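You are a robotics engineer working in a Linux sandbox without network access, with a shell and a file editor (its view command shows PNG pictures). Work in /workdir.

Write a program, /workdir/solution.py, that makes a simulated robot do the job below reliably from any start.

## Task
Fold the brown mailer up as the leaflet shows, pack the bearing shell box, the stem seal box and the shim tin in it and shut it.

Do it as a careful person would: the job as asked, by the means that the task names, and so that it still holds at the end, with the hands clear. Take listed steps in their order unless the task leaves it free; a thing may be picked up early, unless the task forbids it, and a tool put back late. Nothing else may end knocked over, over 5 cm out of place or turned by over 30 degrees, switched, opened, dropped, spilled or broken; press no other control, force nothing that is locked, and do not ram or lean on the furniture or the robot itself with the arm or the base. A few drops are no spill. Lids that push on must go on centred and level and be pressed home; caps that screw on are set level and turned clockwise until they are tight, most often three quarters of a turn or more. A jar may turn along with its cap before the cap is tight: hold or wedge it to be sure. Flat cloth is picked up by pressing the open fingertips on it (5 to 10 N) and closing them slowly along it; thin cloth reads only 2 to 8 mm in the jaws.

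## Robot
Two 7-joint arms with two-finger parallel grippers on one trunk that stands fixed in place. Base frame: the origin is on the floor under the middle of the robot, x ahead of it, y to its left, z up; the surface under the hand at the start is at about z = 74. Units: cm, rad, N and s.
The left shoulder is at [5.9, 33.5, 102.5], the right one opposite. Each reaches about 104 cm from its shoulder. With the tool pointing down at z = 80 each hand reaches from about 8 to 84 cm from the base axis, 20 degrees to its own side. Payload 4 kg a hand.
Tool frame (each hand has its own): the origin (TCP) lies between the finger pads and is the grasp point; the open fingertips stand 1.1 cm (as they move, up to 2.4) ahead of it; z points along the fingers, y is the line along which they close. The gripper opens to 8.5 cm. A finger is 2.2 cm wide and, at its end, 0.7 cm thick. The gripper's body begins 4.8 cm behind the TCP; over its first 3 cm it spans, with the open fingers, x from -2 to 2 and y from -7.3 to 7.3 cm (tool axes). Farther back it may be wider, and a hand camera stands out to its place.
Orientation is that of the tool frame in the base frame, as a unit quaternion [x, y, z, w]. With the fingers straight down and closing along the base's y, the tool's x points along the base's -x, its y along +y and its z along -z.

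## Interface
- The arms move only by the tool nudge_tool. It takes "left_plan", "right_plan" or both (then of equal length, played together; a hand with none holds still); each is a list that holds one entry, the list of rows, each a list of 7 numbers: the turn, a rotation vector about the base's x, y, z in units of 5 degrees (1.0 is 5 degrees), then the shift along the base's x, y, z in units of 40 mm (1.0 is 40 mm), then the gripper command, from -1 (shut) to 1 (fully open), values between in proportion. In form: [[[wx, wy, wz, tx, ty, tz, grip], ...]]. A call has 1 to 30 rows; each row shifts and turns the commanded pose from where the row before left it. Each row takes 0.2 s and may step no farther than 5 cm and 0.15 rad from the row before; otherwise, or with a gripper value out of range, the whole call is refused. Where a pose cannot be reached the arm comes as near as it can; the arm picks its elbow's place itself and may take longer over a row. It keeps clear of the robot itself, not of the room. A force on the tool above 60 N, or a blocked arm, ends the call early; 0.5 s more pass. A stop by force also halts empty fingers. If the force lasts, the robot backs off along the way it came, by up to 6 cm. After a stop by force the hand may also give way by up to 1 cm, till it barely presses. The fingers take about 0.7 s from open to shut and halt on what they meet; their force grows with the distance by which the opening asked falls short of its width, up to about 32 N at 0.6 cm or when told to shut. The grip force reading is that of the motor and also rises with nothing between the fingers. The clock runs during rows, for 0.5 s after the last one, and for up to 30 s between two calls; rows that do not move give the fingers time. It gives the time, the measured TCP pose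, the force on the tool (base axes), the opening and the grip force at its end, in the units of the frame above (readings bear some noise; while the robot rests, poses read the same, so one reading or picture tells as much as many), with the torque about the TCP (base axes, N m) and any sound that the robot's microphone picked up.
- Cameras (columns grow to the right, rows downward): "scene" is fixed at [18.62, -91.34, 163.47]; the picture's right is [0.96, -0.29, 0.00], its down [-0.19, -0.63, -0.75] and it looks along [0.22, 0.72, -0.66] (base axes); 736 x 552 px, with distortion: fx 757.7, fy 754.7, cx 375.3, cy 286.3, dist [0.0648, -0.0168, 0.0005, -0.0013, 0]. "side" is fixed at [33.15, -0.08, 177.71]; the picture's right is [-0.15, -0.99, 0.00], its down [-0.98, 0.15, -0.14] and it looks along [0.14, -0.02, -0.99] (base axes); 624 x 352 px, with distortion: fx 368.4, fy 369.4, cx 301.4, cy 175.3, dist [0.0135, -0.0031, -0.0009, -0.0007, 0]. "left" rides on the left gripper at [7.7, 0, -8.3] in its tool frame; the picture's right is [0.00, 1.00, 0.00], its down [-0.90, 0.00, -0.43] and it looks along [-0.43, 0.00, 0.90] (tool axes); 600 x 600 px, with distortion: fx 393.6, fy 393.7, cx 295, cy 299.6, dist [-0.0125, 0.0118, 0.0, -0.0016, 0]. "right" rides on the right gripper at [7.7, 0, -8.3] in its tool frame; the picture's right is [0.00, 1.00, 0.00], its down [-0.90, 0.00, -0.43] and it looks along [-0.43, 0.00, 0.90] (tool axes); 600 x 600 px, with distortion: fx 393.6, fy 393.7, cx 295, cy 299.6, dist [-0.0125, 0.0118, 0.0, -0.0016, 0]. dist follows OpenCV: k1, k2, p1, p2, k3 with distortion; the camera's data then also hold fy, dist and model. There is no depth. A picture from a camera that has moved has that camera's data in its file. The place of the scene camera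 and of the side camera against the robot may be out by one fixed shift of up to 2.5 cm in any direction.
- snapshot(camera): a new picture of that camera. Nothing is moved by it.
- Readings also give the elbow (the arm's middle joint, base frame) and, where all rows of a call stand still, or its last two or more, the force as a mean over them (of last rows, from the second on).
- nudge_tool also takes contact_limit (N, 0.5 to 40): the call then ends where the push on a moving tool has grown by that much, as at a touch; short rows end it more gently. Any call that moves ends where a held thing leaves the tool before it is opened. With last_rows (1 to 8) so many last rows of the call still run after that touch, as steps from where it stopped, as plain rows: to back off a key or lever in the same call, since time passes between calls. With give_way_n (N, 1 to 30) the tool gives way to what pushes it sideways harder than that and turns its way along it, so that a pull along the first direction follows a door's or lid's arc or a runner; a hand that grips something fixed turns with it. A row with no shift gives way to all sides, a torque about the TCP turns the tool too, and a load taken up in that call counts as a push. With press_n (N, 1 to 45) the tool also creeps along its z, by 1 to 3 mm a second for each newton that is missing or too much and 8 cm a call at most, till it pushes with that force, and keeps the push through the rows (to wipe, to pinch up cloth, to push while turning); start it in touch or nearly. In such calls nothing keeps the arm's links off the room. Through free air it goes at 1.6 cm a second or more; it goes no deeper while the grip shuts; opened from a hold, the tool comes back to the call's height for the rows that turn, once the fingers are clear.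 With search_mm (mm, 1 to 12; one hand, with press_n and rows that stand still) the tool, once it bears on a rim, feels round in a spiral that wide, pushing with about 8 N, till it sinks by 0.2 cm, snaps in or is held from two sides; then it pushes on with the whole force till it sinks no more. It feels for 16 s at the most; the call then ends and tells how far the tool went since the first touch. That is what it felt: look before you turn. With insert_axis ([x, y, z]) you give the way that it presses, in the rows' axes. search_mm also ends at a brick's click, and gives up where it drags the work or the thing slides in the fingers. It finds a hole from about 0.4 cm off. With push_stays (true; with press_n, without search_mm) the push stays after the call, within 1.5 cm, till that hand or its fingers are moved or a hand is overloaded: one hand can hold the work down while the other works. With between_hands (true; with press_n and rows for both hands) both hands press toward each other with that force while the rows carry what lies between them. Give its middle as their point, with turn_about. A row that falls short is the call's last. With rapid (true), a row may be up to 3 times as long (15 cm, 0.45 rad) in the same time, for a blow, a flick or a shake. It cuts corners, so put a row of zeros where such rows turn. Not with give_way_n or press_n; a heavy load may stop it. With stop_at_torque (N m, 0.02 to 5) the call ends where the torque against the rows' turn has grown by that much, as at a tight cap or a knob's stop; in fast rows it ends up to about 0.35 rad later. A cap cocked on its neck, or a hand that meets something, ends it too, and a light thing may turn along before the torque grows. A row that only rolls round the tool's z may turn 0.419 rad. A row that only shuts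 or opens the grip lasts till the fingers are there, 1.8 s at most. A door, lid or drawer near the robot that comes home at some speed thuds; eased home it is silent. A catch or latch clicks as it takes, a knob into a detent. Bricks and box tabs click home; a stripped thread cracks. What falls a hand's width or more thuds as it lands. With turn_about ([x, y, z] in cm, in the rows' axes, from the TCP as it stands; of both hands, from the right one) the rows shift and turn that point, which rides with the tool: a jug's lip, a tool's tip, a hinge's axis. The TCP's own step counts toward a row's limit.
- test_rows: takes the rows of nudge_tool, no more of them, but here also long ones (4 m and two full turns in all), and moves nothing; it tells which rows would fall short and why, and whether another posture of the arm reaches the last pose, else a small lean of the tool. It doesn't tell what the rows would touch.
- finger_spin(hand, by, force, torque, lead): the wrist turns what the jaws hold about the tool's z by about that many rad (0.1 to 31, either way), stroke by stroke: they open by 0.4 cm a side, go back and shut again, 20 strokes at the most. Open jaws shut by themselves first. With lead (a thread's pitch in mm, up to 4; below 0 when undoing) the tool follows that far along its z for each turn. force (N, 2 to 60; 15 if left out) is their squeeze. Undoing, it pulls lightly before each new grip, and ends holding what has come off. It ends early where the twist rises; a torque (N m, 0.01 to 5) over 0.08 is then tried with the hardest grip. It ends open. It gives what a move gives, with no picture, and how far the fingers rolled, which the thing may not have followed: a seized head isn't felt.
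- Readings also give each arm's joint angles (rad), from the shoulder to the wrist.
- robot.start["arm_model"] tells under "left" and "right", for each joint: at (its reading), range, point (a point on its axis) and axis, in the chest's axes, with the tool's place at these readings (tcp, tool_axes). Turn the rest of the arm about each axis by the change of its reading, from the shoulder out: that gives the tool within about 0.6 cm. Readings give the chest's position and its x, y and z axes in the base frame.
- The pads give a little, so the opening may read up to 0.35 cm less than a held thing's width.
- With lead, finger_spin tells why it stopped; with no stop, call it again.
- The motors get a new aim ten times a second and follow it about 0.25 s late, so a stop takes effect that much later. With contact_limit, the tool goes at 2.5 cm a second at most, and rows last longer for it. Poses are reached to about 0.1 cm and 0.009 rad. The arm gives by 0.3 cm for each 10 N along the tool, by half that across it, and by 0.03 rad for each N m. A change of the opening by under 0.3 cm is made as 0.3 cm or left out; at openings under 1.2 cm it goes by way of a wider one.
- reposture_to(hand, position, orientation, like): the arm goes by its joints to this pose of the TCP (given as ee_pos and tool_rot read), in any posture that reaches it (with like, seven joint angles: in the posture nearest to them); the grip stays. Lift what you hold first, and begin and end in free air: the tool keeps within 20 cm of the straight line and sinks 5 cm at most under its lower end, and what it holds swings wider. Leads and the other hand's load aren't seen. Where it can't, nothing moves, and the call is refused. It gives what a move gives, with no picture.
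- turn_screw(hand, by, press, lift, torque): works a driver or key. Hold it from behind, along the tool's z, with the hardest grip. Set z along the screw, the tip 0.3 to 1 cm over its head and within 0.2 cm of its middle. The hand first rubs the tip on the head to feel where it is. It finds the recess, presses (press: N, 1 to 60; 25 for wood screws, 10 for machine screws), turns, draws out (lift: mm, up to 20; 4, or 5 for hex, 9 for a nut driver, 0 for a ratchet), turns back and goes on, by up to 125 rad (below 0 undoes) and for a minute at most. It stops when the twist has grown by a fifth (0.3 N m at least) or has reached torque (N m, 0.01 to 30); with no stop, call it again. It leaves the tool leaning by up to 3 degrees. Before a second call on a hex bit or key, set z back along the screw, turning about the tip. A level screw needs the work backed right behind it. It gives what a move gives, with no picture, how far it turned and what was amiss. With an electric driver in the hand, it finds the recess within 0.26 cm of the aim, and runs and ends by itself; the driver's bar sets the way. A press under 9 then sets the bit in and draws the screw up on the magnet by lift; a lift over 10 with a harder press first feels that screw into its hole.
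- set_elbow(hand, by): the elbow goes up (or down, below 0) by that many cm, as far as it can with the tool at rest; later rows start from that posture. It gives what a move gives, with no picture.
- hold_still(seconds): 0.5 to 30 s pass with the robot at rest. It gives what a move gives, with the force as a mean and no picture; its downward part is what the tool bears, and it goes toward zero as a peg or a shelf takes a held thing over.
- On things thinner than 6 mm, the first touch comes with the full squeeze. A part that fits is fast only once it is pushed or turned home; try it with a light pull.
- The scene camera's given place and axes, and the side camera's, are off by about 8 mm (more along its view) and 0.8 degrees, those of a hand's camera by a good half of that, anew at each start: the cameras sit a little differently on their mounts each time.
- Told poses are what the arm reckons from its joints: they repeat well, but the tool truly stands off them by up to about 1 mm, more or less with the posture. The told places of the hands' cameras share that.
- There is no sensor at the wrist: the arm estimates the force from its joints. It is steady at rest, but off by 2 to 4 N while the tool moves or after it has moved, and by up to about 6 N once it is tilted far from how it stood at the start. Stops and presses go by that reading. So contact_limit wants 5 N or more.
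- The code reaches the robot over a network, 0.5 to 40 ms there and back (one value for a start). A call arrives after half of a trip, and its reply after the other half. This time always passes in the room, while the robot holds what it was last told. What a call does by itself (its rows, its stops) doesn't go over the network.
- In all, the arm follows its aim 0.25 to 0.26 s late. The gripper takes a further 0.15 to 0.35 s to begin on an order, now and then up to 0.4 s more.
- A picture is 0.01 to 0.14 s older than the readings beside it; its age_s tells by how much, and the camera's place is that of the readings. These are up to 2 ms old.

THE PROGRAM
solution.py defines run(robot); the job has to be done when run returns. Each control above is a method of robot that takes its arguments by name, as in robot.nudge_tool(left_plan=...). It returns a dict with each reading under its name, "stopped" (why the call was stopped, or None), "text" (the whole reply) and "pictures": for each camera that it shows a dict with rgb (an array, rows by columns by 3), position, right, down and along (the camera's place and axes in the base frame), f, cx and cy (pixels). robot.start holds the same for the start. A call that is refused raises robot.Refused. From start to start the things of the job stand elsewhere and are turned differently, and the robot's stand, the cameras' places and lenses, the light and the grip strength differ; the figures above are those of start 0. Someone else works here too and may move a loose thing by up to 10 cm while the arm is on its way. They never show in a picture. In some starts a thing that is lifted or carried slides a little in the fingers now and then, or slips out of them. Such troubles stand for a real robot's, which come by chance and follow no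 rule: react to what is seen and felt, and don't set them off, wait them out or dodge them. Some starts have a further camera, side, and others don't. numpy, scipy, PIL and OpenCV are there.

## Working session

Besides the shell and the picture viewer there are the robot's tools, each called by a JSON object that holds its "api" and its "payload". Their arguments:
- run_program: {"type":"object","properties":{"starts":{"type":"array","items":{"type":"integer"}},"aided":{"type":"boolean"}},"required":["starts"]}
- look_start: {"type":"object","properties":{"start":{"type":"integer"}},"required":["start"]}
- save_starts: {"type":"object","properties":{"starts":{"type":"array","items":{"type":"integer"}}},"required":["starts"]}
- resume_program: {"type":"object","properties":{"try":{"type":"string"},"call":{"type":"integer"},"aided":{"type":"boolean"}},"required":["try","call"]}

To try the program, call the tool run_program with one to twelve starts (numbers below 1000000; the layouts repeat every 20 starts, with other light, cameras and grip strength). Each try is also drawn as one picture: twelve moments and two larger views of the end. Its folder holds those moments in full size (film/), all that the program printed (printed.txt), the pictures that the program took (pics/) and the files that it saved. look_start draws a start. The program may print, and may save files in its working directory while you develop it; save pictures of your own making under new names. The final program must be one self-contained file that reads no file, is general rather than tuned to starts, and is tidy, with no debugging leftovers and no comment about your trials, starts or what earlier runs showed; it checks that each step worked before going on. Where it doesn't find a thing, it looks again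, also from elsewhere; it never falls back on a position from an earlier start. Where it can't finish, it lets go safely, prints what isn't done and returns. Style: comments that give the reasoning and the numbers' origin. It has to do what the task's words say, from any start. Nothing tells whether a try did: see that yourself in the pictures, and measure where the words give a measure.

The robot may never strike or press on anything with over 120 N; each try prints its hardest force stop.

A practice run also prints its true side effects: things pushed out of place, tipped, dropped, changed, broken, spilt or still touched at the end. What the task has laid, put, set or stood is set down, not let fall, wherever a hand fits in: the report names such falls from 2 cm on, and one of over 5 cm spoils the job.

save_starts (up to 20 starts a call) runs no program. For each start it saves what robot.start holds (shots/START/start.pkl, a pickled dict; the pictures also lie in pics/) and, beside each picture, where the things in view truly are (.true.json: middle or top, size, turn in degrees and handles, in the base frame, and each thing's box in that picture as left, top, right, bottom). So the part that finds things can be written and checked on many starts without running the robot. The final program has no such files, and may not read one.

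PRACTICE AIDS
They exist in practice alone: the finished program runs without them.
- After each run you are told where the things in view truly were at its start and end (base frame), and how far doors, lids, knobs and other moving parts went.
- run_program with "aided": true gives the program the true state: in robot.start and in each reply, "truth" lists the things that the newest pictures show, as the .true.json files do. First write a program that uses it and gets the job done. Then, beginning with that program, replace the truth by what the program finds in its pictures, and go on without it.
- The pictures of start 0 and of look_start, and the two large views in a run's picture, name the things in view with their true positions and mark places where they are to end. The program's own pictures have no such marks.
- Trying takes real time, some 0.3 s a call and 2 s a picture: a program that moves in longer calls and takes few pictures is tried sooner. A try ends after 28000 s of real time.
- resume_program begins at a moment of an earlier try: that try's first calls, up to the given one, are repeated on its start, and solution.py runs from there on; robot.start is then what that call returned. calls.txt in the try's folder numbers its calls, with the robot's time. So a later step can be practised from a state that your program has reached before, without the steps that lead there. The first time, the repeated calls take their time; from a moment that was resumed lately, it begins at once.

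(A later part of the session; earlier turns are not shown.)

```bash
cd /workdir; cat src/a_motion.py
```

```text
"""Folds the brown mailer, packs the two boxes and the tin in it and shuts it.

The order is the leaflet's: front and back wall, ears, side walls up, side walls rolled in till their
tabs click home, then the packing, the tuck flap and the lid's wings, and last the lid.

Creased card springs back to about 0.58 of the deepest angle at which it was held for a few seconds.
So a panel that has to stand upright by itself is bent to some 145 to 160 degrees. One hand folds while
the other holds the mailer, mostly by its front wall.

Everything is found with the hands' cameras: a model of the mailer, stiff panels on creases, is laid on
the card in the pictures after every step, which gives its place and shows whether the step has held.

Lengths are in cm, angles in degrees and forces in N.
"""
import re
from contextlib import suppress
from functools import partial

import cv2
import numpy as np
from scipy.spatial.transform import Rotation

LEFT, RIGHT = 1, -1              # a hand is named by the sign of y on its side
NAME = {LEFT: 'left', RIGHT: 'right'}
TABLE = 74.0                     # the height of the table's top
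TIP = 2.41                       # the shut fingertips stand this far ahead of the TCP
SHUT, OPEN = 0.0, 8.5            # openings of the jaws
CARD = .3                        # the card's thickness
X, Y, Z = np.eye(3)


class Failed(Exception):
    """A step could not be done or did not hold."""


# -------------------------------------------------------------------- poses and moves

def vec(*v):
    return np.array(v, float)


def sin(deg):
    return np.sin(np.radians(deg))


def cos(deg):
    return np.cos(np.radians(deg))


def turn(axis, deg):
    return Rotation.from_rotvec(np.radians(deg) * np.asarray(axis, float)).as_matrix()


def leaning(lean_x, lean_y):
    return Rotation.from_rotvec(np.radians([-lean_y, lean_x, 0])).as_matrix()


def attitude(yaw, lean_x=0.0, lean_y=0.0):
    """Tool axes of a hand that points down, is turned by yaw (0: its camera faces the robot)
    and then leans its wrist by so many degrees towards +x and +y."""
    return leaning(lean_x, lean_y) @ turn(Z, yaw) @ np.diag([-1.0, 1.0, -1.0])


def attitude_angles(axes, hand):
    """Inverse of attitude(). The wrist's range is a full turn about 130 degrees inwards."""
    up = -axes[:, 2]
    flat = max(np.hypot(up[0], up[1]), 1e-9)
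    lean = np.degrees(np.arctan2(flat, up[2])) * up[:2] / flat
    camera = leaning(*lean).T @ axes[:, 0]
    yaw = np.degrees(np.arctan2(-camera[1], -camera[0]))
    return vec((yaw - 130 * hand + 180) % 360 - 180 + 130 * hand, *lean)


class Pose:
    """Where the shut fingertips are (or would be), the tool's axes and the jaws' opening."""

    def __init__(self, tip, axes, gap=SHUT):
        self.tip, self.axes, self.gap = np.array(tip, float), axes, gap

    def shifted(self, by):
        return Pose(self.tip + by, self.axes, self.gap)

    def backed(self, by):
        return self.shifted(-by * self.axes[:, 2])

    def opened(self, gap):
        return Pose(self.tip, self.axes, gap)

    def turned(self, point, axis, deg):
        rot = turn(axis, deg)
        return Pose(point + rot @ (self.tip - point), rot @ self.axes, self.gap)

    def mirrored(self, hand):
        """Poses are written for the left hand; this gives them for the hand asked."""
        flip = np.diag([1.0, hand, 1.0])
        return Pose(flip @ self.tip, flip @ self.axes @ flip, self.gap)


def pose(x, y, z, yaw=0.0, lean_x=0.0, lean_y=0.0, gap=SHUT):
    return Pose((x, y, z), attitude(yaw, lean_x, lean_y), gap)


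class Frame:
    """A place on the table: origin on the table top, turned by yaw about the vertical."""

    def __init__(self, x, y, yaw, z=TABLE):
        self.origin, self.yaw, self.rot = vec(x, y, z), yaw, turn(Z, yaw)

    def point(self, p):
        return self.origin + np.asarray(p, float) @ self.rot.T

    def local(self, p):
        return (np.asarray(p, float) - self.origin) @ self.rot

    def __call__(self, p, hand=LEFT):
        """A pose that is given in this frame and for the left hand, in the base frame and for that hand."""
        p = p.mirrored(hand)
        return Pose(self.point(p.tip), self.rot @ p.axes, p.gap)


# Corners of the shut fingertips in tool axes: 2.2 by 1.5 cm at the end, 2.7 thick from 0.6 cm up.
TIP_CORNERS = np.array([(x, s * y, z) for x in (-1.1, 1.1) for s in (-1, 1) for y, z in ((.75, 0), (1.35, -.6))])


def touching(point, normal, axes):
    """The pose at which the shut fingertips just touch a card whose middle plane passes through point."""
    return Pose(point + normal * (CARD / 2 + np.max(-TIP_CORNERS @ axes.T @ normal)), axes)


def astride(point, normal, axes, across, stop=None):
    """One finger touches the card at point. The other, which lies from it in the direction across,
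    is opened till its pad is at stop along that direction."""
    corners = np.vstack([TIP_CORNERS, [(-1.1, 0, 0), (1.1, 0, 0)]]) @ axes.T
    finger = corners[corners @ across < .1 + 1.1 * abs(axes[:, 0] @ across)]
    tip = point + normal * (CARD / 2 + np.max(-finger @ normal))
    gap = 0.0 if stop is None else stop - tip @ across
    return Pose(tip + gap / 2 * across, axes, gap).backed(-shortening(gap))


def shortening(gap):
    """The fingers swing on links, so their tips draw back as they open: 1.3 cm when fully open."""
    return 1.3 * (gap / OPEN) ** 2.5


def from_shoulder(hand, point):
    return point - vec(5.9, 33.5 * hand, 102.5)


def stretch(hand, p):
    """From the shoulder to the wrist, which is 33.4 cm behind the fingertips. By the arm's model this can
    be between 27 and 73 cm."""
    return np.linalg.norm(from_shoulder(hand, p.backed(33.4).tip))


class Arms:
    """Turns lists of poses into rows for nudge_tool and keeps track of what was commanded."""

    def __init__(self, robot):
        self.robot, self.reply = robot, robot.start
        self.heard = ''
        self.holding = {}        # for a hand that holds something, that thing's width
        self.aim = {hand: self.measured(hand) for hand in NAME}

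    def read(self, hand, what):
        return np.array(self.reply[NAME[hand] + '_' + what], float)

    def gap(self, hand):
        return float(self.read(hand, 'finger_gap'))

    def measured(self, hand, gap=None):
        axes = Rotation.from_quat(self.read(hand, 'tool_rot')).as_matrix()
        if gap is None:
            gap = min(OPEN, self.gap(hand)) if self.gap(hand) > .6 else SHUT
        return Pose(self.read(hand, 'ee_pos') + TIP * axes[:, 2], axes, gap)

    def rows(self, plans, step, swing):
        """Cuts the legs between the poses into rows; gives them and the pose that each ends at."""
        rows, ends = {hand: [] for hand in plans}, {hand: [self.aim[hand]] for hand in plans}
        for i in range(max(len(plan) for plan in plans.values())):
            legs = {}
            for hand, plan in plans.items():
                goal = plan[min(i, len(plan) - 1)]
                start, end = (np.r_[p.tip, attitude_angles(p.axes, hand)] for p in (ends[hand][-1], goal))
                legs[hand] = start, end - start, goal.gap
            count = max(max(np.linalg.norm(d[:3]) / step, np.linalg.norm(d[3:]) / swing) for _, d, _ in legs.values())
            count = max(1, int(np.ceil(count - 1e-6)))
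            for hand, (start, change, gap) in legs.items():
                for k in range(1, count + 1):
                    old, new = ends[hand][-1], pose(*(start + change * k / count), gap)
                    spin = Rotation.from_matrix(new.axes @ old.axes.T).as_rotvec()
                    shift = new.backed(TIP).tip - old.backed(TIP).tip
                    grip = np.clip(2 * gap / OPEN - 1, -1, 1)
                    rows[hand].append(np.r_[np.degrees(spin) / 5, shift / 4, grip].tolist())
                    ends[hand].append(new)
        return rows, {hand: poses[1:] for hand, poses in ends.items()}

    def move(self, plans, step=3.0, swing=6.0, **options):
        """Takes each hand through its poses, all in step, at most step cm and swing degrees a row (0.2 s).
        Yaw and lean together turn the tool by up to 1.4 x swing, hence 6 for a row's limit of 0.15 rad.
        Returns whether the move was cut short by a touch."""
        grazed = 0
        while plans:
            rows, ends = self.rows(plans, step, swing)
            done = min(30, *(len(r) for r in rows.values()))
            done = min(done, D.chunk)  #D
            self.reply = self.robot.nudge_tool(
                **{NAME[hand] + '_plan': [rows[hand][:done]] for hand in plans}, **options)
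            self.heard += ' '.join(re.findall(r'heard: (.*)', self.reply['text']))
            stop = self.reply['stopped'] or ''
            short = re.search(r'out of reach[^(]*?row (\d+)', self.reply['text'])
            for hand in plans:
                self.aim[hand] = ends[hand][done - 1]
                if stop or short or 'press_n' in options:
                    self.aim[hand] = self.measured(hand, self.aim[hand].gap)
            D.step(self, plans)  #D
            if short:
                # A row or two that graze a joint's limit do no harm; more means that the path is barred.
                done, grazed = int(short.group(1)), grazed + 1
                if grazed > 3:
                    raise Failed('a pose was out of reach')
            elif 'left the tool' in stop:
                print('  LEFT THE TOOL', stop, self.holding, [self.gap(h) for h in NAME]) if self.holding else 0  #D
                # This is also told of jaws that open after being shut on themselves, so the opening decides.
                self.check_holds()
                row = re.search(r'row (\d+)', stop)
                done = int(row.group(1)) if row else done
            elif stop and 'contact_limit' in options:
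                return True
            elif stop:
                raise Failed('a move was stopped: ' + stop)
            plans = {hand: poses[done:] for hand, poses in ends.items() if poses[done:]}
        self.check_holds()
        return False

    def check_holds(self):
        for hand, width in list(self.holding.items()):
            if self.gap(hand) < max(width / 2, width - .6):
                del self.holding[hand]
                raise Failed('the %s hand lost what it held' % NAME[hand])

    def go(self, hand, *poses, **options):
        return self.move({hand: list(poses)}, **options)

    def grip(self, hand, gap):
        """Four rows at rest and the call's last 0.5 s cover the fingers' delay and their travel."""
        self.holding.pop(hand, None)
        self.go(hand, *[self.aim[hand].opened(gap)] * 4)

    def take(self, hand, width):
        """Shuts the fingers and tells whether they have something of this width between them."""
        self.grip(hand, SHUT)
        if abs(self.gap(hand) - width) < min(.6, width / 2):
            self.holding[hand] = width
        return hand in self.holding

    def press(self, hand, newtons):
        """Bears down and keeps doing so while the other hand works."""
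        self.go(hand, *[self.aim[hand]] * 4, press_n=newtons, push_stays=True)

    def wait(self, seconds):
        self.reply = self.robot.hold_still(seconds=seconds)

    def unwind(self, hand, p):
        """Goes to p by the joints: elbow up and out, the wrist wound so that it can turn inwards."""
        try:
            self.reply = self.robot.reposture_to(
                hand=NAME[hand], position=p.backed(TIP).tip.tolist(),
                orientation=Rotation.from_matrix(p.axes).as_quat().tolist(),
                like=[-.35, .45, -.85, 1.5, .35, 1.35, 2.6])
        except self.robot.Refused:
            print('The %s arm keeps the posture that it has.' % NAME[hand])
        self.aim[hand] = self.measured(hand, self.aim[hand].gap)
```

```bash
cd /workdir; sed -n 1,420p src/c_job.py
```

```text
# -------------------------------------------------------------------- where the fingers meet the card

def way(angle):
    """The direction in the x-z plane at this angle above +x."""
    return vec(cos(angle), 0, sin(angle))


def distance_to(p, x_range, half_y):
    return np.hypot(max(x_range[0] - p[0], p[0] - x_range[1], 0), max(abs(p[1]) - half_y, 0))


def bearing(hand, point):
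    out = from_shoulder(hand, point)
    return np.degrees(np.arctan2(out[1], out[0]))


def front_hold(y, lean, angle):
    """The fingers on both faces of the front wall, which stands at this angle, down to half its height."""
    return pose(-HALF_X, y, 3.5, 90, 0, lean).turned(vec(-HALF_X, 0, CARD / 2), Y, angle - 90)


def on_back_ear(tilt, angle):
    """The pinch on the left back ear while the blank is tipped about its right edge by tilt and the
    back wall stands at angle. The ear's own crease is bent so that the hand keeps off the table."""
    along, camera = -vec(sin(25), cos(25), 0), vec(cos(25), -sin(25), 0)
    grasp = Pose((9.8, 11.7, CARD / 2), np.c_[camera, np.cross(along, camera), along])
    flex = np.interp(angle, (0, 50, 90, 120, 155), (0, 15, 0, -10, -36))
    return (grasp.turned(vec(0, 10, CARD / 2), X, flex).turned(vec(HALF_X, 0, CARD / 2), Y, -angle)
            .turned(vec(0, -25, 0), X, tilt))


def on_side_wall(slant, wall, roll, lean=0.0, outer=None, out=4.0):
    """One finger touches the left inner wall, out cm from its crease, when the outer wall stands at wall
    and the two creases of its top add up to roll. The other finger is opened to y = outer. The wrist
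    leans outwards by lean, and by slant away from the lid."""
    def across(angle):
        return vec(0, cos(angle), sin(angle))

    axes, normal = attitude(0, -slant, lean), across(wall + roll - 90)
    point = vec(slant / 8 - 1.6, HALF_Y, CARD / 2) + WALL * across(wall) + TOP * across(wall + roll / 2)
    point += out * across(wall + roll)
    finger = touching(point, normal, axes)
    if wall + roll > 180:
        # Past level the card slopes away under the finger, and it is the pad's lower edge that bears.
        finger = Pose(point + normal * CARD / 2 + 1.1 * sin(slant) * Z, axes)
    gap = 0 if outer is None else outer - finger.tip[1]
    return finger.shifted(gap / 2 * Y).backed(-shortening(gap)).opened(gap)


def on_rolled_wall(z, gap=SHUT, y=10.05):
    """The jaws astride the left double wall, whose middle is at y = 10.05, with their tips at height z."""
    return pose(1.5, y, z, 0, -25, 0, gap)


class Hold:
    """A way to take a thing: the width between the jaws and the hand's pose in the thing's frame."""

    def __init__(self, frame, width, lean, offset):
        self.frame, self.width = frame, width
        # A hand that reaches far out leans so much that its tips' corners need 0.9 cm above the table.
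        far = lean < -20
        self.pose = pose(-offset, 0, .9 if far else .35, 0, lean, gap=min(width + 2.4, OPEN))
        self.pose = self.pose.backed(-shortening(width) * far)

    def at(self, frame=None, height=0.0):
        return (frame or self.frame)(self.pose).shifted(height * Z)


# -------------------------------------------------------------------- the job

class Job:
    def __init__(self, robot):
        self.arms = Arms(robot)
        self.sight = Sight(robot, self.arms)
        self.items = self.sight.items
        self.goal = self.station = self.back_hand = self.flat_route = self.route = None      # see plan()
        self.holder = None       # the hand that has the front wall, and its pose while the mailer lies level
        self.astray = None       # a thing that may not be where it was last seen
        self.latched = set()     # the sides whose tabs are home

    @property
    def box(self):
        return self.sight.box

    @property
    def angles(self):
        return self.sight.angles

    # ---------------------------------------------------------------- looking and planning

    def rest(self, hand):
        """Beside the mailer and above its open lid, with the whole of it in the camera's view."""
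        x, y = self.box.origin[:2] if self.box else (0, 0)
        return pose(max(x - 7, 36), y + 20 * hand, TABLE + 27, 0, 0, 22 * hand)

    def clear(self, *hands):
        self.arms.move({hand: [self.rest(hand)] for hand in hands or NAME})

    def look(self, *hands, **expected):
        """Finds the mailer from the hands' rest places or, failing that, from farther ahead."""
        hands = hands or tuple(NAME)
        self.clear(*hands)
        if not self.sight.follow(hands, expected):
            self.look_ahead(*hands, **expected)

    def look_ahead(self, *hands, **expected):
        self.arms.move({hand: [self.rest(hand).shifted(12 * X)] for hand in hands})
        seen = self.sight.follow(hands, expected)
        self.clear(*hands)
        if not seen:
            raise Failed('the mailer does not look as it should')

    def lookouts(self):
        """Brings both hands to where they see the near and then the far half of the table."""
        y = self.box.origin[1] if self.box else 0
        for p in (pose(36, 22, TABLE + 28, 0, 5), pose(56, 28, TABLE + 28, 0, -20)):
            self.arms.move({hand: [p.mirrored(hand).shifted(y * Y)] for hand in NAME})
            yield

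    def survey(self):
        """Finds the blank, the table's edge and the things. Seeing the blank also with the cameras turned
        by a quarter tells their mounts' errors apart from its own place."""
        arms, sight = self.arms, self.sight
        for hand in NAME:
            arms.unwind(hand, pose(46, 24 * hand, TABLE + 28))
        for _ in self.lookouts():
            sight.gather()
        sight.find_blank()
        middle = Frame(*self.box.origin[:2], 0)
        arms.move({hand: [middle(pose(0, 17, 22, 90), hand)] for hand in NAME})
        sight.gather()
        self.clear()
        sight.gather()
        if not sight.calibrate() or not all(item.at for item in self.items):
            raise Failed('not all of them were seen')
        self.plan()

    def find(self, item):
        """Looks for a thing that is not where it was, with both hands and from several places."""
        self.clear()
        found = self.sight.spot(item, *NAME) or any(self.sight.spot(item, *NAME) for _ in self.lookouts())
        self.clear()
        if not found:
            raise Failed('the %s is nowhere to be seen' % item.name)

    def overhang_missing(self):
        """How much nearer the blank must come for a fingertip (2.2 cm) to get under its front wall."""
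        return self.box.point((-HALF_X - WALL, 4 * np.sign(self.box.yaw), 0))[0] - (self.sight.edge - 2.2)

    def plan(self):
        """Chooses the hand that raises the back wall and the station, the nearest place at which it reaches
        the whole of that arc; then the goal, square and between the arms, where all the rest is done."""
        x, y, yaw = *self.box.origin[:2], self.box.yaw
        dragged = x - max(self.overhang_missing(), 0)
        path = [on_back_ear(20, 0).backed(9).shifted(8 * Z)] + [on_back_ear(0, a) for a in range(50, 156, 15)]
        options = []
        for hand in NAME:
            for turned in hand * np.arange(-4, 36, 2):
                for along in (dragged, x + 2):
                    reach = [stretch(hand, Frame(along, y, turned)(p, hand)) for p in path]
                    miss = max(32 - min(reach), max(reach) - 70, 0)
                    options.append((10 * miss + abs(turned - yaw) + along - dragged, hand, along, turned))
        _, self.back_hand, along, turned = min(options)
        self.station = Frame(along, y, turned)
        self.goal = Frame(max(45, self.sight.edge + 9), np.clip(y, -8, 2), 0)
        # The places that the blank sweeps, first lying flat and then with the back wall up. Bending that
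        # wall draws the mailer about 2 cm nearer and turns it by up to 9 degrees.
        marks = vec(x, y, yaw), vec(dragged, y, yaw), vec(along, y, turned)
        self.flat_route = [Frame(*p) for a, b in zip(marks, marks[1:]) for p in np.linspace(a, b, 6)]
        self.route = [Frame(*p) for drift in (vec(0, 0, 3 * self.back_hand), vec(-2, 0, -9 * self.back_hand))
                      for p in np.linspace(marks[2] + drift, vec(*self.goal.origin[:2], 0), 6)]
        print('plan', marks, self.goal.origin, self.back_hand, min(options)[0])  #D

    # ---------------------------------------------------------------- the three things

    def hand_for(self, point):
        return LEFT if point[1] > self.box.origin[1] else RIGHT

    def holds(self, item, hand, far=False):
        """The ways in which the hand can take the item, the least turn of the wrist first. Far ones lean
        the hand by 35 degrees, which gains some 15 cm of reach but is no hold for packing."""
        (x, y, _), ahead = item.at.origin, bearing(hand, item.at.origin)
        if far:
            sides = [(t, w) for t, w in ((0, item.size[1]), (90, item.size[0])) if w < OPEN - 1]
            turns = [(0 if item.round else (item.at.yaw + t - ahead + 90) % 180 - 90, w) for t, w in sides]
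            holds = [Hold(Frame(x, y, ahead + t), w, -35, 0) for t, w in sorted(turns, key=lambda t: abs(t[0]))]
        else:
            turns = (20, 90, 160) if item.round else [(hand * (item.at.yaw - ahead) + 5) % 180 - 5]
            holds = [Hold(Frame(x, y, ahead + hand * t), item.size[1], item.lean, item.offset) for t in turns]
        return [h for h in holds if all(28 < stretch(hand, h.at(height=z)) < 71.5 for z in (0, 6))]

    def within_reach(self, hand, p):
        while stretch(hand, p) > 70:
            p = p.shifted(-turn(Z, bearing(hand, p.tip)) @ X)
        return p

    def pick(self, item, far=False):
        """Looks from 17 and from 6 cm above the thing, and takes it once it stays where it was seen."""
        arms, hand = self.arms, self.hand_for(item.at.origin)
        height, self.astray = 17, item
        for _ in range(8):
            holds = self.holds(item, hand, far)
            if not holds:
                break
            hold, before = holds[0], item.at
            arms.go(hand, self.within_reach(hand, hold.at(height=height)))
            if not self.sight.spot(item, hand):
                break
            if height > 6 or np.linalg.norm(item.at.origin - before.origin) > .8:
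                height = 6
                continue
            twist = 0 if item.round else (item.at.yaw - before.yaw + 90) % 180 - 90
            hold.frame = Frame(*item.at.origin[:2], hold.frame.yaw + twist)
            arms.go(hand, hold.at(height=5), hold.at(height=2))
            if not arms.go(hand, hold.at(), step=.5, contact_limit=8) and arms.take(hand, hold.width):
                print('  picked', item.name, arms.gap(hand))  #D
                return hand, hold
            arms.grip(hand, hold.pose.gap)
            arms.go(hand, arms.aim[hand].shifted(5 * Z))
            height = 17
        raise Failed('the %s could not be taken' % item.name)

    def carry(self, hand, *poses):
        self.arms.go(hand, *[p.opened(SHUT) for p in poses], step=2.5)

    def set_down(self, hand, hold, at, room):
        """Lowers the thing till it bears, and opens by room only if that is at the height of its place.
        The force reading wanders while the arm moves, so a touch that comes early is tried once more;
        if it comes again, the thing may lie on one of the others, but no higher."""
        arms = self.arms
        for allowed in (1, 2.2):
            arms.go(hand, hold.at(at, -.1).opened(SHUT), step=.5, contact_limit=8)
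            print('  set', arms.aim[hand].tip - hold.at(at).tip, arms.gap(hand))  #D
            if arms.aim[hand].tip[2] < hold.at(at).tip[2] + allowed:
                return arms.grip(hand, min(hold.width + room, OPEN))
            self.carry(hand, arms.aim[hand].shifted(Z))
        raise Failed('something is in the way')

    def room_at(self, item, point):
        """How far the thing would be, at that point, from being in the way of the blank (its side walls, its
        length with the ears, that with the back wall up) or too near the open lid for the hand's camera."""
        room = min([distance_to(f.local(point), (-6.3, 6.3), 25) for f in self.flat_route + self.route] +
                   [distance_to(f.local(point), (-13.1, 31.4), 15.8) + 1 for f in self.flat_route] +
                   [distance_to(f.local(point), (-7, 8), 15.8) for f in self.route] + [99]) - item.radius
        return min(room - 1, distance_to(self.goal.local(point), (6, 8), 15.3) - 13.5)

    def make_room(self, item):
        """Moves a thing to the nearest good spot if it is in the way of the folding or too far for packing."""
        if self.astray is item:
            self.find(item)
        at = item.at.origin
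        hand = self.hand_for(at)
        far = not self.holds(item, hand)
        if self.sight.inside(at) or not far and (self.latched or self.room_at(item, at) > 0):
            return
        spots = []
        for point in self.sight.bare_spots():
            reach = np.linalg.norm(from_shoulder(hand, point)[:2])
            apart = min(np.linalg.norm(point - other.at.origin) for other in self.items if other is not item)
            if self.hand_for(point) == hand and 38 + 14 * far < reach < 66 and apart > 10:
                spots.append((min(self.room_at(item, point), 1.5) - .02 * np.linalg.norm(point - at), *point[:2]))
        if not spots:
            return
        _, x, y = max(spots)
        print('park', item.name, at, '->', x, y, self.room_at(item, vec(x, y, TABLE)))  #D
        to = Frame(x, y, bearing(hand, vec(x, y, TABLE)) + 20 * hand * (not far))
        hand, hold = self.pick(item, far)
        self.carry(hand, hold.at(height=CARRY), hold.at(to, CARRY))
        self.set_down(hand, hold, to, 2.4)
        self.arms.go(hand, hold.at(to, 3), self.within_reach(hand, hold.at(to, 12)))
        item.at = to
        if not self.sight.spot(item, hand):
            raise Failed('the %s is not where it was put' % item.name)
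        self.astray = None
        self.clear(hand)

    def place(self, x, y, height=0.0):
        """A frame at this point of the mailer's own, and square to it."""
        return Frame(*self.box.point((x, y, 0))[:2], self.box.yaw, TABLE + height)

    def pack(self, item):
        self.make_room(item)
        if not self.sight.inside(item.at.origin):
            self.put_in(item)
        if not self.sight.inside(item.at.origin):
            raise Failed('it is not in the mailer')
        item.slot = self.box.local(item.at.origin)[:2]
        print('  in box', item.name, item.slot, item.at.yaw - self.box.yaw)  #D

    def put_in(self, item):
        """Brings the thing to the mailer's side, looks at the mailer and at the grip, and lifts it in."""
        arms, sight = self.arms, self.sight
        hand, hold = self.pick(item)
        taken = sight.in_hand(item, hand)
        x, y, _ = self.box.local(hold.frame.origin)
        path = [hold.at(height=CARRY)]
        if x > 0:
            # From behind, the way leads round the lid's wing: 15.2 cm, and 9.5 for the hand's camera.
            aside = hand * max(hand * y, 27)
            path += [hold.at(Frame(*self.place(along, aside).origin[:2], hold.frame.yaw), CARRY) for along in (x, -2)]
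        beside = hold.at(self.place(-2, 19 * hand), CARRY)
        self.carry(hand, *path, beside)
        self.look(-hand)
        if sight.has_slid(item, hand, taken):
            raise Failed('it has slid in the fingers')

        x, y = item.slot
        if not y:
            # The middle one goes half way between the other two as they really lie.
            y = np.mean([i.slot[1] - np.sign(i.slot[1]) * i.size[1] / 2 for i in self.items if i is not item])
        # The hand is so wide that it fits between the side walls only within 2 cm of the middle.
        first = np.clip(y, -2, 2)
        inside = self.place(x, first, CARD)
        over = hold.at(self.place(-2, 16 * hand), WALL + 2.6)
        try:
            self.carry(hand, over, hold.at(inside, WALL + 2.3))
            self.set_down(hand, hold, inside, .7)
        except Failed:
            if hand in arms.holding:
                self.carry(hand, arms.aim[hand].shifted((over.tip - arms.aim[hand].tip) * Z), over, beside)
            raise
        if y != first:
            self.push_aside(hand, item, hold.width, first)
        arms.go(hand, arms.aim[hand].shifted(10 * Z))
        item.at = self.place(x, y, CARD)
        seen = sight.spot(item, hand)
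        self.look()
        if not seen:
            self.find(item)

    def push_aside(self, hand, item, width, first):
        """Slides the thing from y = first to its slot with the inner finger. The wrist leans towards the
        middle by 20 degrees, which lifts the outer finger over the thing and keeps the hand off the wall."""
        (x, y), out = item.slot, np.sign(item.slot[1])

        def pushing(to, gap):
            p = pose(x, to - out * width / 2, 1, 0, item.lean, 0, gap)
            p = p.turned(p.tip, p.axes[:, 0], -20 * out)
            return self.box(p.shifted(out * gap / 2 * p.axes[:, 1]).backed(-shortening(gap)))

        self.arms.go(hand, pushing(first + .7 * out, width + .7), step=.5, swing=3)
        self.arms.go(hand, pushing(y, 4.5), pushing(y - .4 * out, 4.5), step=.4)

    # ---------------------------------------------------------------- holding the mailer

    def take_front(self, hand, y, lean, to, angle=None):
        """Pinches the front wall at y, sets it to angle and slides the mailer to the place asked.
        Returns the hold in the mailer's frame."""
        arms, box = self.arms, self.box
        # The cameras see this wall edge-on, so its angle is kept to the range in which it stands by itself.
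        now = np.clip(self.angles['front'], 78, 89)
        angle = angle or now
        hold = front_hold(y, lean, now).opened(4.5)
        over = hold.backed(5)
        arms.go(hand, box(over.shifted(vec(-5, 0, 6)), hand), box(over, hand))
        if arms.go(hand, box(hold, hand), step=.5, contact_limit=10) or not arms.take(hand, CARD):
            raise Failed('the fingers missed the front wall')
        hold = front_hold(y, lean, angle)
        arms.go(hand, box(hold, hand), swing=3)
        self.holder = hand, arms.aim[hand]
        if np.linalg.norm(to.origin - box.origin) > 1 or abs(to.yaw - box.yaw) > 2:
            lifted = hold.shifted(.4 * Z)
            arms.go(hand, box(lifted, hand), to(lifted, hand), to(hold, hand), step=1, swing=3)
            self.sight.box = box = to
            self.holder = hand, arms.aim[hand]
        self.angles['front'] = angle
        self.look(-hand)
        seen = self.box.local(box.origin)
        if abs(seen[0]) > .8 or abs(seen[1]) > 2 or abs(self.box.yaw - box.yaw) > 3:
            raise Failed('the mailer is not where the fingers should have brought it')
        # The pads fix x and yaw better than a picture does; along the wall only the picture tells.
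        self.sight.box = Frame(*box.point((0, -seen[1], 0))[:2], box.yaw)
        return front_hold(y + hand * seen[1], lean, angle)

    def let_go(self, hand):
        self.holder = None
        self.arms.grip(hand, 4)
        over = self.arms.aim[hand].backed(5)
        self.arms.go(hand, over, over.shifted(self.box.rot @ vec(-5, 0, 6)), self.rest(hand))

    def press_floor(self, hand, hold, newtons):
        """Puts the fingertips on the floor's far half and looks whether the blank is still there."""
        arms, box = self.arms, self.box
        arms.go(hand, box(hold.backed(12), hand), box(hold.backed(.4), hand))
        arms.press(hand, newtons)
        self.look(-hand)
        if np.linalg.norm(self.box.origin - box.origin) > 1.5:
            raise Failed('the blank has been moved')

    # ---------------------------------------------------------------- folding

    def front_wall(self):
        """Flat card gives the fingers no hold, so the blank is dragged till its front wall juts over the
        table's edge. One hand then holds the floor down; the other hooks the wall up and pushes it over."""
        arms = self.arms
        hand = LEFT if self.box.origin[1] < 0 else RIGHT
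        holder = -hand
        # The end of the wall that is nearer to the table's edge is lifted.
        end = 4 * np.sign(self.box.yaw)
        lean = -20
        axes = attitude(90, lean)
        up, face = -axes[:, 2], vec(cos(lean), 0, -sin(lean))
        hinge = vec(-HALF_X, end * hand, CARD / 2)

        def pushing(angle, inside=0.0):
            # Till the wall is as steep as the finger, its edge rides on the finger's back, 2 cm from the tip.
            along, outward = way(180 - angle), way(270 - angle)
            if angle < 90 + lean:
                p = Pose(hinge + WALL * along + CARD / 2 * outward - 2 * up + (inside - 1.35) * face, axes)
            else:
                p = touching(hinge + 5.2 * along, outward, axes)
            return self.box(p, hand)

        hold = pose(4, 2 - end * hand, CARD, 90, 10)
        for _ in range(5):
            need = self.overhang_missing()
            if need < .4:
                break
```

```bash
cd /workdir; sed -n 420,800p src/c_job.py
```

```text
                break
            # The fingertips grip the card little better than the table does: it follows about half way.
            self.press_floor(holder, hold, 12)
            arms.go(holder, arms.aim[holder].shifted(-X * min(2 * need, 8)), step=.7, press_n=12)
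            arms.go(holder, arms.aim[holder].backed(8))
            self.look()
        self.press_floor(holder, hold, 24)
        arms.go(hand, pushing(0, -.8).backed(14), pushing(0, -.8).backed(3.5))
        if arms.go(hand, pushing(0, -.8), step=.5, contact_limit=8):
            raise Failed('the fingers did not get past the edge of the front wall')
        arms.go(hand, pushing(0, .3), step=.3)
        angles = 5, 10, 15, 20, 30, 40, 50, 60, *range(70, 146, 15)
        arms.go(hand, *[pushing(a, .3) for a in angles], pushing(148), step=.8)
        arms.wait(5)
        D.show('held', self.box)
        arms.go(hand, *[pushing(a) for a in (130, 110, 90, 75)], step=1.5)
        arms.move({h: [arms.aim[h].backed(14)] for h in NAME})
        self.clear(holder)
        self.look(front=81)

    def back_wall(self):
        """Tipping the blank by its front wall lifts a back ear far enough for the other hand to pinch it.
        That hand swings the wall, with the lid on it, up and over the floor."""
        arms, hand = self.arms, self.back_hand
        holder = -hand
        hold = self.take_front(holder, 3, 0, self.station)
        box = self.box

        def holding(tilt):
            return box(hold.turned(vec(0, 25, 0), X, -tilt), holder)

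        def turning(tilt, angle):
            return box(on_back_ear(tilt, angle), hand)

        # The blank is let down as the wall rises: from 50 degrees on, the hand clears the table without it.
        angles = np.linspace(np.clip(self.angles['back'], 0, 65), 50, 11)
        path = np.c_[np.interp(angles, (0, 50), (20, 0)), angles]
        arms.go(holder, *[holding(tilt) for tilt in np.linspace(0, path[0, 0], 5)], step=1, swing=2.5)
        start = turning(*path[0]).opened(5)
        arms.go(hand, start.backed(9).shifted(8 * Z), start.backed(7), start)
        if not arms.take(hand, CARD):
            raise Failed('the fingers missed the back ear')
        arms.move({hand: [turning(*p) for p in path], holder: [holding(p[0]) for p in path]}, step=1, swing=3)
        # The lid comes down where the holder is.
        self.let_go(holder)
        arms.go(hand, *[turning(0, a) for a in (*range(60, 121, 10), 128, 136, 143, 150, 155)], step=1, swing=4)
        arms.wait(5)
        D.show('held', box)
        # The wall is led back to where it will stand, so that it does not spring.
        back = [turning(0, 120).turned(box.point((HALF_X, 0, CARD / 2)), box.rot @ Y, a) for a in (15, 30, 33)]
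        arms.go(hand, *[turning(0, a) for a in (145, 135, 120)], *back, step=1, swing=4)
        arms.grip(hand, 3)
        arms.go(hand, arms.aim[hand].backed(7), arms.aim[hand].backed(10).shifted(8 * Z))
        self.look(front=81, back=86, **{side('back ear', hand): -15})

    def square_up(self):
        hand = LEFT if self.box.origin[1] < 0 else RIGHT
        self.take_front(hand, 4, 8, self.goal)
        self.let_go(hand)
        self.look(front=81)

    def ears(self, hand):
        """Sweeps the back and then the front ear of one side inwards with the shut fingertips."""
        arms = self.arms
        self.take_front(-hand, 5, 15, self.goal, 86)
        box = self.box

        def pushing(end, angle):
            up, inward = vec(end * cos(85), 0, sin(85)), vec(-end * sin(85), 0, cos(85))
            hinge = vec(end * HALF_X, 10, CARD / 2) + 3.2 * up
            # At the back the hand comes from the side, under the lid's wing.
            part = np.clip(angle / 90, 0, 1)
            axes = attitude(0, -15 * part, 55 - 15 * part) if end > 0 else attitude(0, 0, 15)
            along, outward = cos(angle) * Y + sin(angle) * inward, sin(angle) * Y - cos(angle) * inward
            return box(touching(hinge + 4 * along, outward, axes), hand)

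        for end, start in ((1, pushing(1, -40).shifted(box.rot @ (2.5 * X))), (-1, pushing(-1, -25))):
            arms.go(hand, start.backed(8).shifted(6 * Z), start.backed(6), start)
            arms.go(hand, *[pushing(end, a) for a in (*range(-15, 151, 15), 156)], step=1.2)
            arms.wait(4.5)
            D.show('deep', box)
            arms.go(hand, *[pushing(end, a) for a in (135, 120, 100, 80, 65)], pushing(end, 65).backed(9), step=1.5)
            if end > 0:
                arms.go(hand, box(pose(-2, 24, 14, 0, 0, 25), hand))
        self.clear(hand)
        self.let_go(-hand)
        self.look_ahead(*NAME, front=81, back=78, **{side('front ear', hand): 84, side('back ear', hand): 84})

    def raise_side(self, hand):
        """Tips the mailer to get the fingertips under a side wall and lifts that against the ears, where it
        can't be bent past upright; so it sinks back to about 45 degrees."""
        arms, holder = self.arms, -hand
        hold = self.take_front(holder, 5, 15, self.goal, 89)
        box = self.box

        def holding(tilt):
            return box(hold.turned(vec(0, HALF_Y + CARD / 2, 0), X, -tilt), holder)

        arms.go(holder, holding(9.5), holding(19), step=1, swing=2.5)
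        path = [box(on_side_wall(5, *p), hand) for p in ((22, 14, 62), (45, 24, 46), (65, 32, 35), (85, 40, 30))]
        under, outward = path[0], box.rot @ Y * hand
        arms.go(hand, under.shifted(12 * outward + 8 * Z), under.shifted(9 * outward), under)
        arms.go(holder, holding(9.5), holding(0), step=1, swing=2.5)
        arms.go(hand, *path[1:], step=1.2)
        arms.wait(2)
        arms.go(hand, path[2], path[1], path[1].backed(8), self.rest(hand), step=2)
        self.let_go(holder)
        self.look(front=82, **{side('outer', hand): 45, side('top', hand): 7})

    def roll_side(self, hand):
        """Rolls a side wall in over its ears and latches it. The inner wall passes between the front and
        the back wall only if the back wall is within 7 degrees of upright and the front wall not past it."""
        arms, holder = self.arms, -hand
        self.take_front(holder, 5, 15, self.goal, 88)
        if not self.latched:
            self.straighten_back_wall(hand)
        D.show('hold', self.box)
        arms.heard = ''
        if self.angles[side('inner', hand)] < 70:
            self.roll_in(hand)
        else:
            astride_wall = self.box(on_rolled_wall(2, 3.5), hand)
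            arms.go(hand, astride_wall.backed(10))
            arms.go(hand, astride_wall, step=1)
        self.angles.update({side(part, hand): 90 for part in ('outer', 'top', 'inner', 'front ear', 'back ear')})
        self.latch(hand)
        # The holder stays till the other hand is out, which would else drag the mailer along.
        arms.grip(hand, 3)
        arms.go(hand, arms.aim[hand].backed(9), self.rest(hand))
        self.let_go(holder)
        if 'click' not in arms.heard:
            raise Failed('its tabs did not click home')
        self.latched.add(hand)
        self.angles.update(front=89, back=88)
        self.flat_route = self.route = []
        self.look()

    def straighten_back_wall(self, hand):
        """Folding the ears pulls the back wall open to about 75 degrees; holding it at 93 sets it to 85."""
        arms, box, axes = self.arms, self.box, attitude(0, 15, 50)

        def pushing(angle):
            return box(touching(vec(HALF_X, 7.5, CARD / 2) + 5.3 * way(angle), way(angle - 90), axes), hand)

        arms.go(hand, pushing(55).backed(22), pushing(55))
        arms.go(hand, pushing(70), pushing(80), pushing(93), step=.6)
        arms.wait(7)
        arms.go(hand, pushing(65), pushing(65).backed(22), step=2)

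    def roll_in(self, hand):
        """The shut fingertips stand the wall up and bend its inner part over. Then the jaws open: the outer
        finger backs the outer wall, and the inner one pushes the inner wall down and draws it close."""
        arms = self.arms

        def pushing(wall, roll, lean=0, *more):
            return self.box(on_side_wall(25 - lean / 2, wall, roll, lean, *more), hand)

        arms.go(hand, pushing(35, 15, 40).backed(8), pushing(35, 15, 40))
        arms.go(hand, pushing(50, 24, 35), pushing(65, 32, 28), pushing(80, 42, 10), pushing(85, 58), step=1)
        arms.go(hand, *[pushing(85, 58, 0, y) for y in np.linspace(9.3, 12.6, 7)])
        arms.go(hand, pushing(86, 76, 0, 12.5), pushing(86, 94, 0, 12.4), pushing(86, 112, 0, 12.1), step=.4)
        arms.go(hand, *[pushing(87, r, 0, y) for r, y in np.linspace((116, 11.9), (132, 11.1), 6)],
                *[pushing(89, r, 0, y, d) for r, y, d in np.linspace((135, 11.05, 4.2), (158, 10.7, 6), 8)])
        D.show('158', self.box)

    def latch(self, hand):
        """Clamps the double wall, which brings its tabs to their slots, and bears on its top with the palm.
        The tabs drop in only while the jaws give the wall some play; so if there is no click, clamping and
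        easing take turns under the load."""
        arms = self.arms

        def clamping(*how):
            return self.box(on_rolled_wall(*how), hand)

        def bear_down(z, gap, newtons):
            while z > -.3 and arms.read(hand, 'ft_force')[2] < newtons:
                z -= .2
                arms.go(hand, clamping(z, gap))
            return z

        arms.go(hand, *[clamping(2, gap, y) for gap, y in np.linspace((2.4, 9.2), (0, 10.05), 5)], *[clamping(2)] * 4)
        D.show('%.2f' % arms.gap(hand), self.box)
        for _ in range(6):
            # The double wall is 0.95 cm thick. The palm meets its top when the tips are 1.2 cm up or lower.
            arms.grip(hand, 1.4)
            arms.go(hand, clamping(1.2, 1.4), step=.2)
            low = bear_down(1.2, 1.4, 22)
            D.show('palm %.2f %.1f %s' % (arms.gap(hand), low, self.box.local(arms.measured(hand).tip)), self.box)
            if 'click' in arms.heard:
                break
            light = (low + 1.2) / 2
            arms.go(hand, clamping(light, 1.4), *[clamping(light)] * 5)
            bear_down(light, SHUT, 26)
            D.show('shut %.2f %s' % (arms.gap(hand), self.box.local(arms.measured(hand).tip)), self.box)
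        arms.grip(hand, 1.4)
        arms.go(hand, clamping(2, 1.4), clamping(2, 2.4))

    def lid_flaps(self, hand):
        self.take_front(-hand, 3, 5, self.goal, 89)
        if self.angles['flap'] < 50:
            self.flap(hand)
        self.wing(hand)
        self.let_go(-hand)
        self.look(flap=65, **{side('wing', hand): 90})

    def flap(self, hand):
        """Pinches the tuck flap from the side and turns it about its crease on top of the upright lid.
        It needs only a start, since the fingers steer it while the lid is shut."""
        arms, box, now = self.arms, self.box, self.angles['flap']
        crease = vec(HALF_X + .2, 0, 19.02)
        grasp = Pose(crease + (0, 6, 3), attitude(270, 0, 90))

        def folded(angle):
            return box(grasp.turned(crease, Y, -angle), hand)

        start = folded(now).opened(5)
        arms.go(hand, box(pose(0, 26, 26, 180, 0, 45), hand), start.backed(12), start)
        if not arms.take(hand, CARD):
            raise Failed('the fingers missed the tuck flap')
        arms.go(hand, *[folded(a) for a in np.linspace(now, 115, 13)[1:]], swing=5)
        arms.wait(4)
        arms.go(hand, *[folded(a) for a in np.linspace(115, 69, 6)[1:]], swing=5)
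        arms.grip(hand, 3)
        arms.go(hand, arms.aim[hand].backed(12).opened(SHUT))
        self.angles['flap'] = 65

    def wing(self, hand):
        """Pushes a wing round to square; then one finger goes behind the lid, which would else give way,
        and the jaws squeeze the wing against it. To pass inside the side wall it must stay at about 90."""
        arms, box, axes = self.arms, self.box, attitude(90, 0, 65)
        deep = 160 if self.angles[side('wing', hand)] < 60 else 165

        def pushing(angle, stop=None):
            along, outward = vec(-sin(angle), cos(angle), 0), vec(cos(angle), sin(angle), 0)
            return box(astride(vec(HALF_X, 9.2, 12.5) + 4 * along, outward, axes, X, stop), hand)

        arms.go(hand, pushing(-20).backed(10), pushing(-20))
        arms.go(hand, *[pushing(a) for a in (0, 15, 30, 45, 60, 75, 88)], step=1)
        arms.go(hand, *[pushing(88, x) for x in np.linspace(2.5, 7, 6)])
        arms.go(hand, *[pushing(*p) for p in np.linspace((92, 7), (deep, 6.4), 12)], step=.4)
        D.show('deep', box)
        arms.wait(4)
        arms.go(hand, *[pushing(*p) for p in np.linspace((deep, 6.4), (80, 7), 6)],
                pushing(80, 7).backed(10).opened(SHUT))
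        self.clear(hand)

    def shut_lid(self):
        """One hand backs the back wall. The other takes the lid's top between its fingers, one on the lid
        and one on the tuck flap, and so steers the flap's edge in behind the front wall as the lid comes
        down. Then the flap's finger opens out of the way and the other presses the lid home."""
        arms, box = self.arms, self.box
        hand = LEFT if box.origin[1] > 0 else RIGHT
        holder = -hand
        hinge = vec(HALF_X, 0, CARD / 2 + WALL)
        first = np.clip(self.angles['lid'] + 10, 10, 55)

        def between(near, far):
            span = far - near
            gap = np.linalg.norm(span)
            p = pose(*(near + far) / 2, 90, -np.degrees(np.arctan2(span[2], span[0])), gap=gap)
            return box(p.backed(-shortening(gap)), hand)

        def on_flap(lid, flap, down):
            return hinge + 11.95 * way(90 + lid) + down * way(90 + lid + flap) + CARD / 2 * way(lid + flap)

        def on_lid(lid):
            return hinge + np.interp(lid, (10, 55), (10.9, 7.65)) * way(90 + lid) + CARD / 2 * way(lid)

        def catching(p, x=0.0, y=0.0, z=0.0):
            # The catch is laid out for a lid at 10 degrees, and turned with one that is farther down.
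            return p.shifted(box.rot @ vec(x, y * hand, z)).turned(box.point(hinge), box.rot @ Y, 10 - first)

        stop = box(touching(vec(HALF_X + .1, 3, 5), X, attitude(0, 12, 63)), holder)
        arms.go(holder, stop.backed(20).shifted(box.rot @ vec(1, 0, 3)), stop.shifted(box.rot @ X), stop)
        near, far = on_flap(10, 84, 4.2), on_lid(10)
        wide = between(near, far + 2.5 * X)
        arms.go(hand, catching(wide, 2.8, 20, 7), catching(wide, 2.8, 0, 7), catching(wide, 2.8, 0, 3))
        arms.go(hand, catching(wide, 2.5, 0, 1), catching(wide), step=.7)
        arms.go(hand, *[catching(between(near, p)) for p in np.linspace(far + 2.5 * X, far, 6)])
        D.show('caught', box)
        # The lid's angle, the flap's, and how far from its crease the finger is. The flap's edge passes the
        # front wall's top at a lid of about 60 degrees, and needs over 105 there to be inside it.
        for leg in (((22, 86, 4.2), (35, 88, 4.2)), ((45, 93, 4.2), (51, 104, 4.2)),
                    ((57, 113, 4.2), (64, 110, 3.8)), ((70, 106, 3.1), (75, 102, 2.2))):
            leg = [(max(lid, first), flap, down) for lid, flap, down in leg]
            arms.go(hand, *[between(on_flap(*p), on_lid(p[0])) for p in leg], step=.5)
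            D.show('%d g%.2f/%.2f' % (leg[-1][0], arms.gap(hand), arms.aim[hand].gap), box)
            # Jaws that stay wider than asked, even when given time, have the flap jammed on something.
            if arms.gap(hand) > arms.aim[hand].gap + .3:
                arms.wait(1)
            if arms.gap(hand) > arms.aim[hand].gap + .6:
                raise Failed('the tuck flap has jammed')
        arms.go(hand, *[between(on_lid(75) - gap * way(15), on_lid(75)) for gap in np.linspace(4.5, 8, 6)])
        arms.go(hand, *[between(on_lid(lid) - 8 * way(15), on_lid(lid)) for lid in (80, 86, 90, 92)], step=.5)
        arms.wait(6)
        D.show('held', box)
        arms.move({h: [arms.aim[h].backed(14)] for h in NAME})
        self.look(lid=89, flap=90)

    # ---------------------------------------------------------------- the steps and their checks

    def steps(self):
        """The job in the leaflet's order: each step's name, what does it, and the least angles at which
        the pictures must afterwards show the creases that it works on, for the next step to succeed."""
        yield 'finding the blank and the three things', self.survey, {}
        for item in self.items:
            yield 'getting the %s out of the way' % item.name, partial(self.make_room, item), {}
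        yield 'raising the front wall', self.front_wall, {'front': 65}
        yield 'raising the back wall', self.back_wall, {'back': 65}
        yield 'squaring the mailer up', self.square_up, {}
        for hand in NAME:
            yield ('folding in the ' + side('ears', hand), partial(self.ears, hand),
                   {side('front ear', hand): 55, side('back ear', hand): 55})
        for hand in NAME:
            yield 'raising the ' + side('wall', hand), partial(self.raise_side, hand), {side('outer', hand): 25}
        for hand in NAME:
            yield ('rolling in the ' + side('wall', hand), partial(self.roll_side, hand),
                   {side(part, hand): 80 for part in ('outer', 'top', 'inner')})
        for item in self.items:
            yield 'packing the ' + item.name, partial(self.pack, item), {}
        for hand in NAME:
            yield ('folding the tuck flap and the ' + side('wing', hand), partial(self.lid_flaps, hand),
                   {'flap': 50, side('wing', hand): 85})
        yield 'shutting the lid', self.shut_lid, {'lid': 80}

    def back_off(self):
        """Sets down what is held and lets go, the hand that has the mailer last, and clears the hands."""
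        arms = self.arms
        holder, level = self.holder or (RIGHT, None)
        for hand in (-holder, holder):
            arms.aim[hand] = now = arms.measured(hand, arms.aim[hand].gap)
            width = arms.holding.pop(hand, 0)
            if width > CARD:
                arms.go(hand, now.shifted((TABLE + .3 - now.tip[2]) * Z), step=.5, contact_limit=8)
            elif width and hand == holder and level:
                arms.go(hand, level, step=1, swing=3)
            if arms.gap(hand) > CARD / 2:
                arms.grip(hand, min(arms.gap(hand) + (1 if width > CARD else 2.5), OPEN))
            if np.linalg.norm(arms.aim[hand].tip - self.rest(hand).tip) > 2:
                away = self.within_reach(hand, arms.aim[hand].backed(10))
                up = self.within_reach(hand, away.shifted(max(TABLE + 20 - away.tip[2], 0) * Z))
                arms.go(hand, away, up, step=2)
        self.holder = None
        self.clear()

    def attempt(self, what, step, least):
        """Does a step, and again from what the pictures show if it broke off or did not hold.
        Tells whether it is done."""
        D.mark(what)
        broke_off = False
        for _ in range(5):
            try:
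                if broke_off:
                    self.back_off()
                    if self.goal:
                        self.look(**{crease: self.angles[crease] for crease in least})
                broke_off = False
                step()
                if all(self.angles[crease] > angle for crease, angle in least.items()):
                    return True
                print('While %s: it did not hold.' % what)
            except Failed as why:
                print('While %s: %s.' % (what, why))
                broke_off = True
        return False

    def do(self):
        steps = list(self.steps())
        while steps and self.attempt(*steps[0]):
            del steps[0]
        if steps:
            print('Not done: %s.' % '; '.join(what for what, _, _ in steps))
            with suppress(Failed):
                self.back_off()
        else:
            print('The mailer is folded, packed and shut.')


def run(robot):
    Job(robot).do()
```

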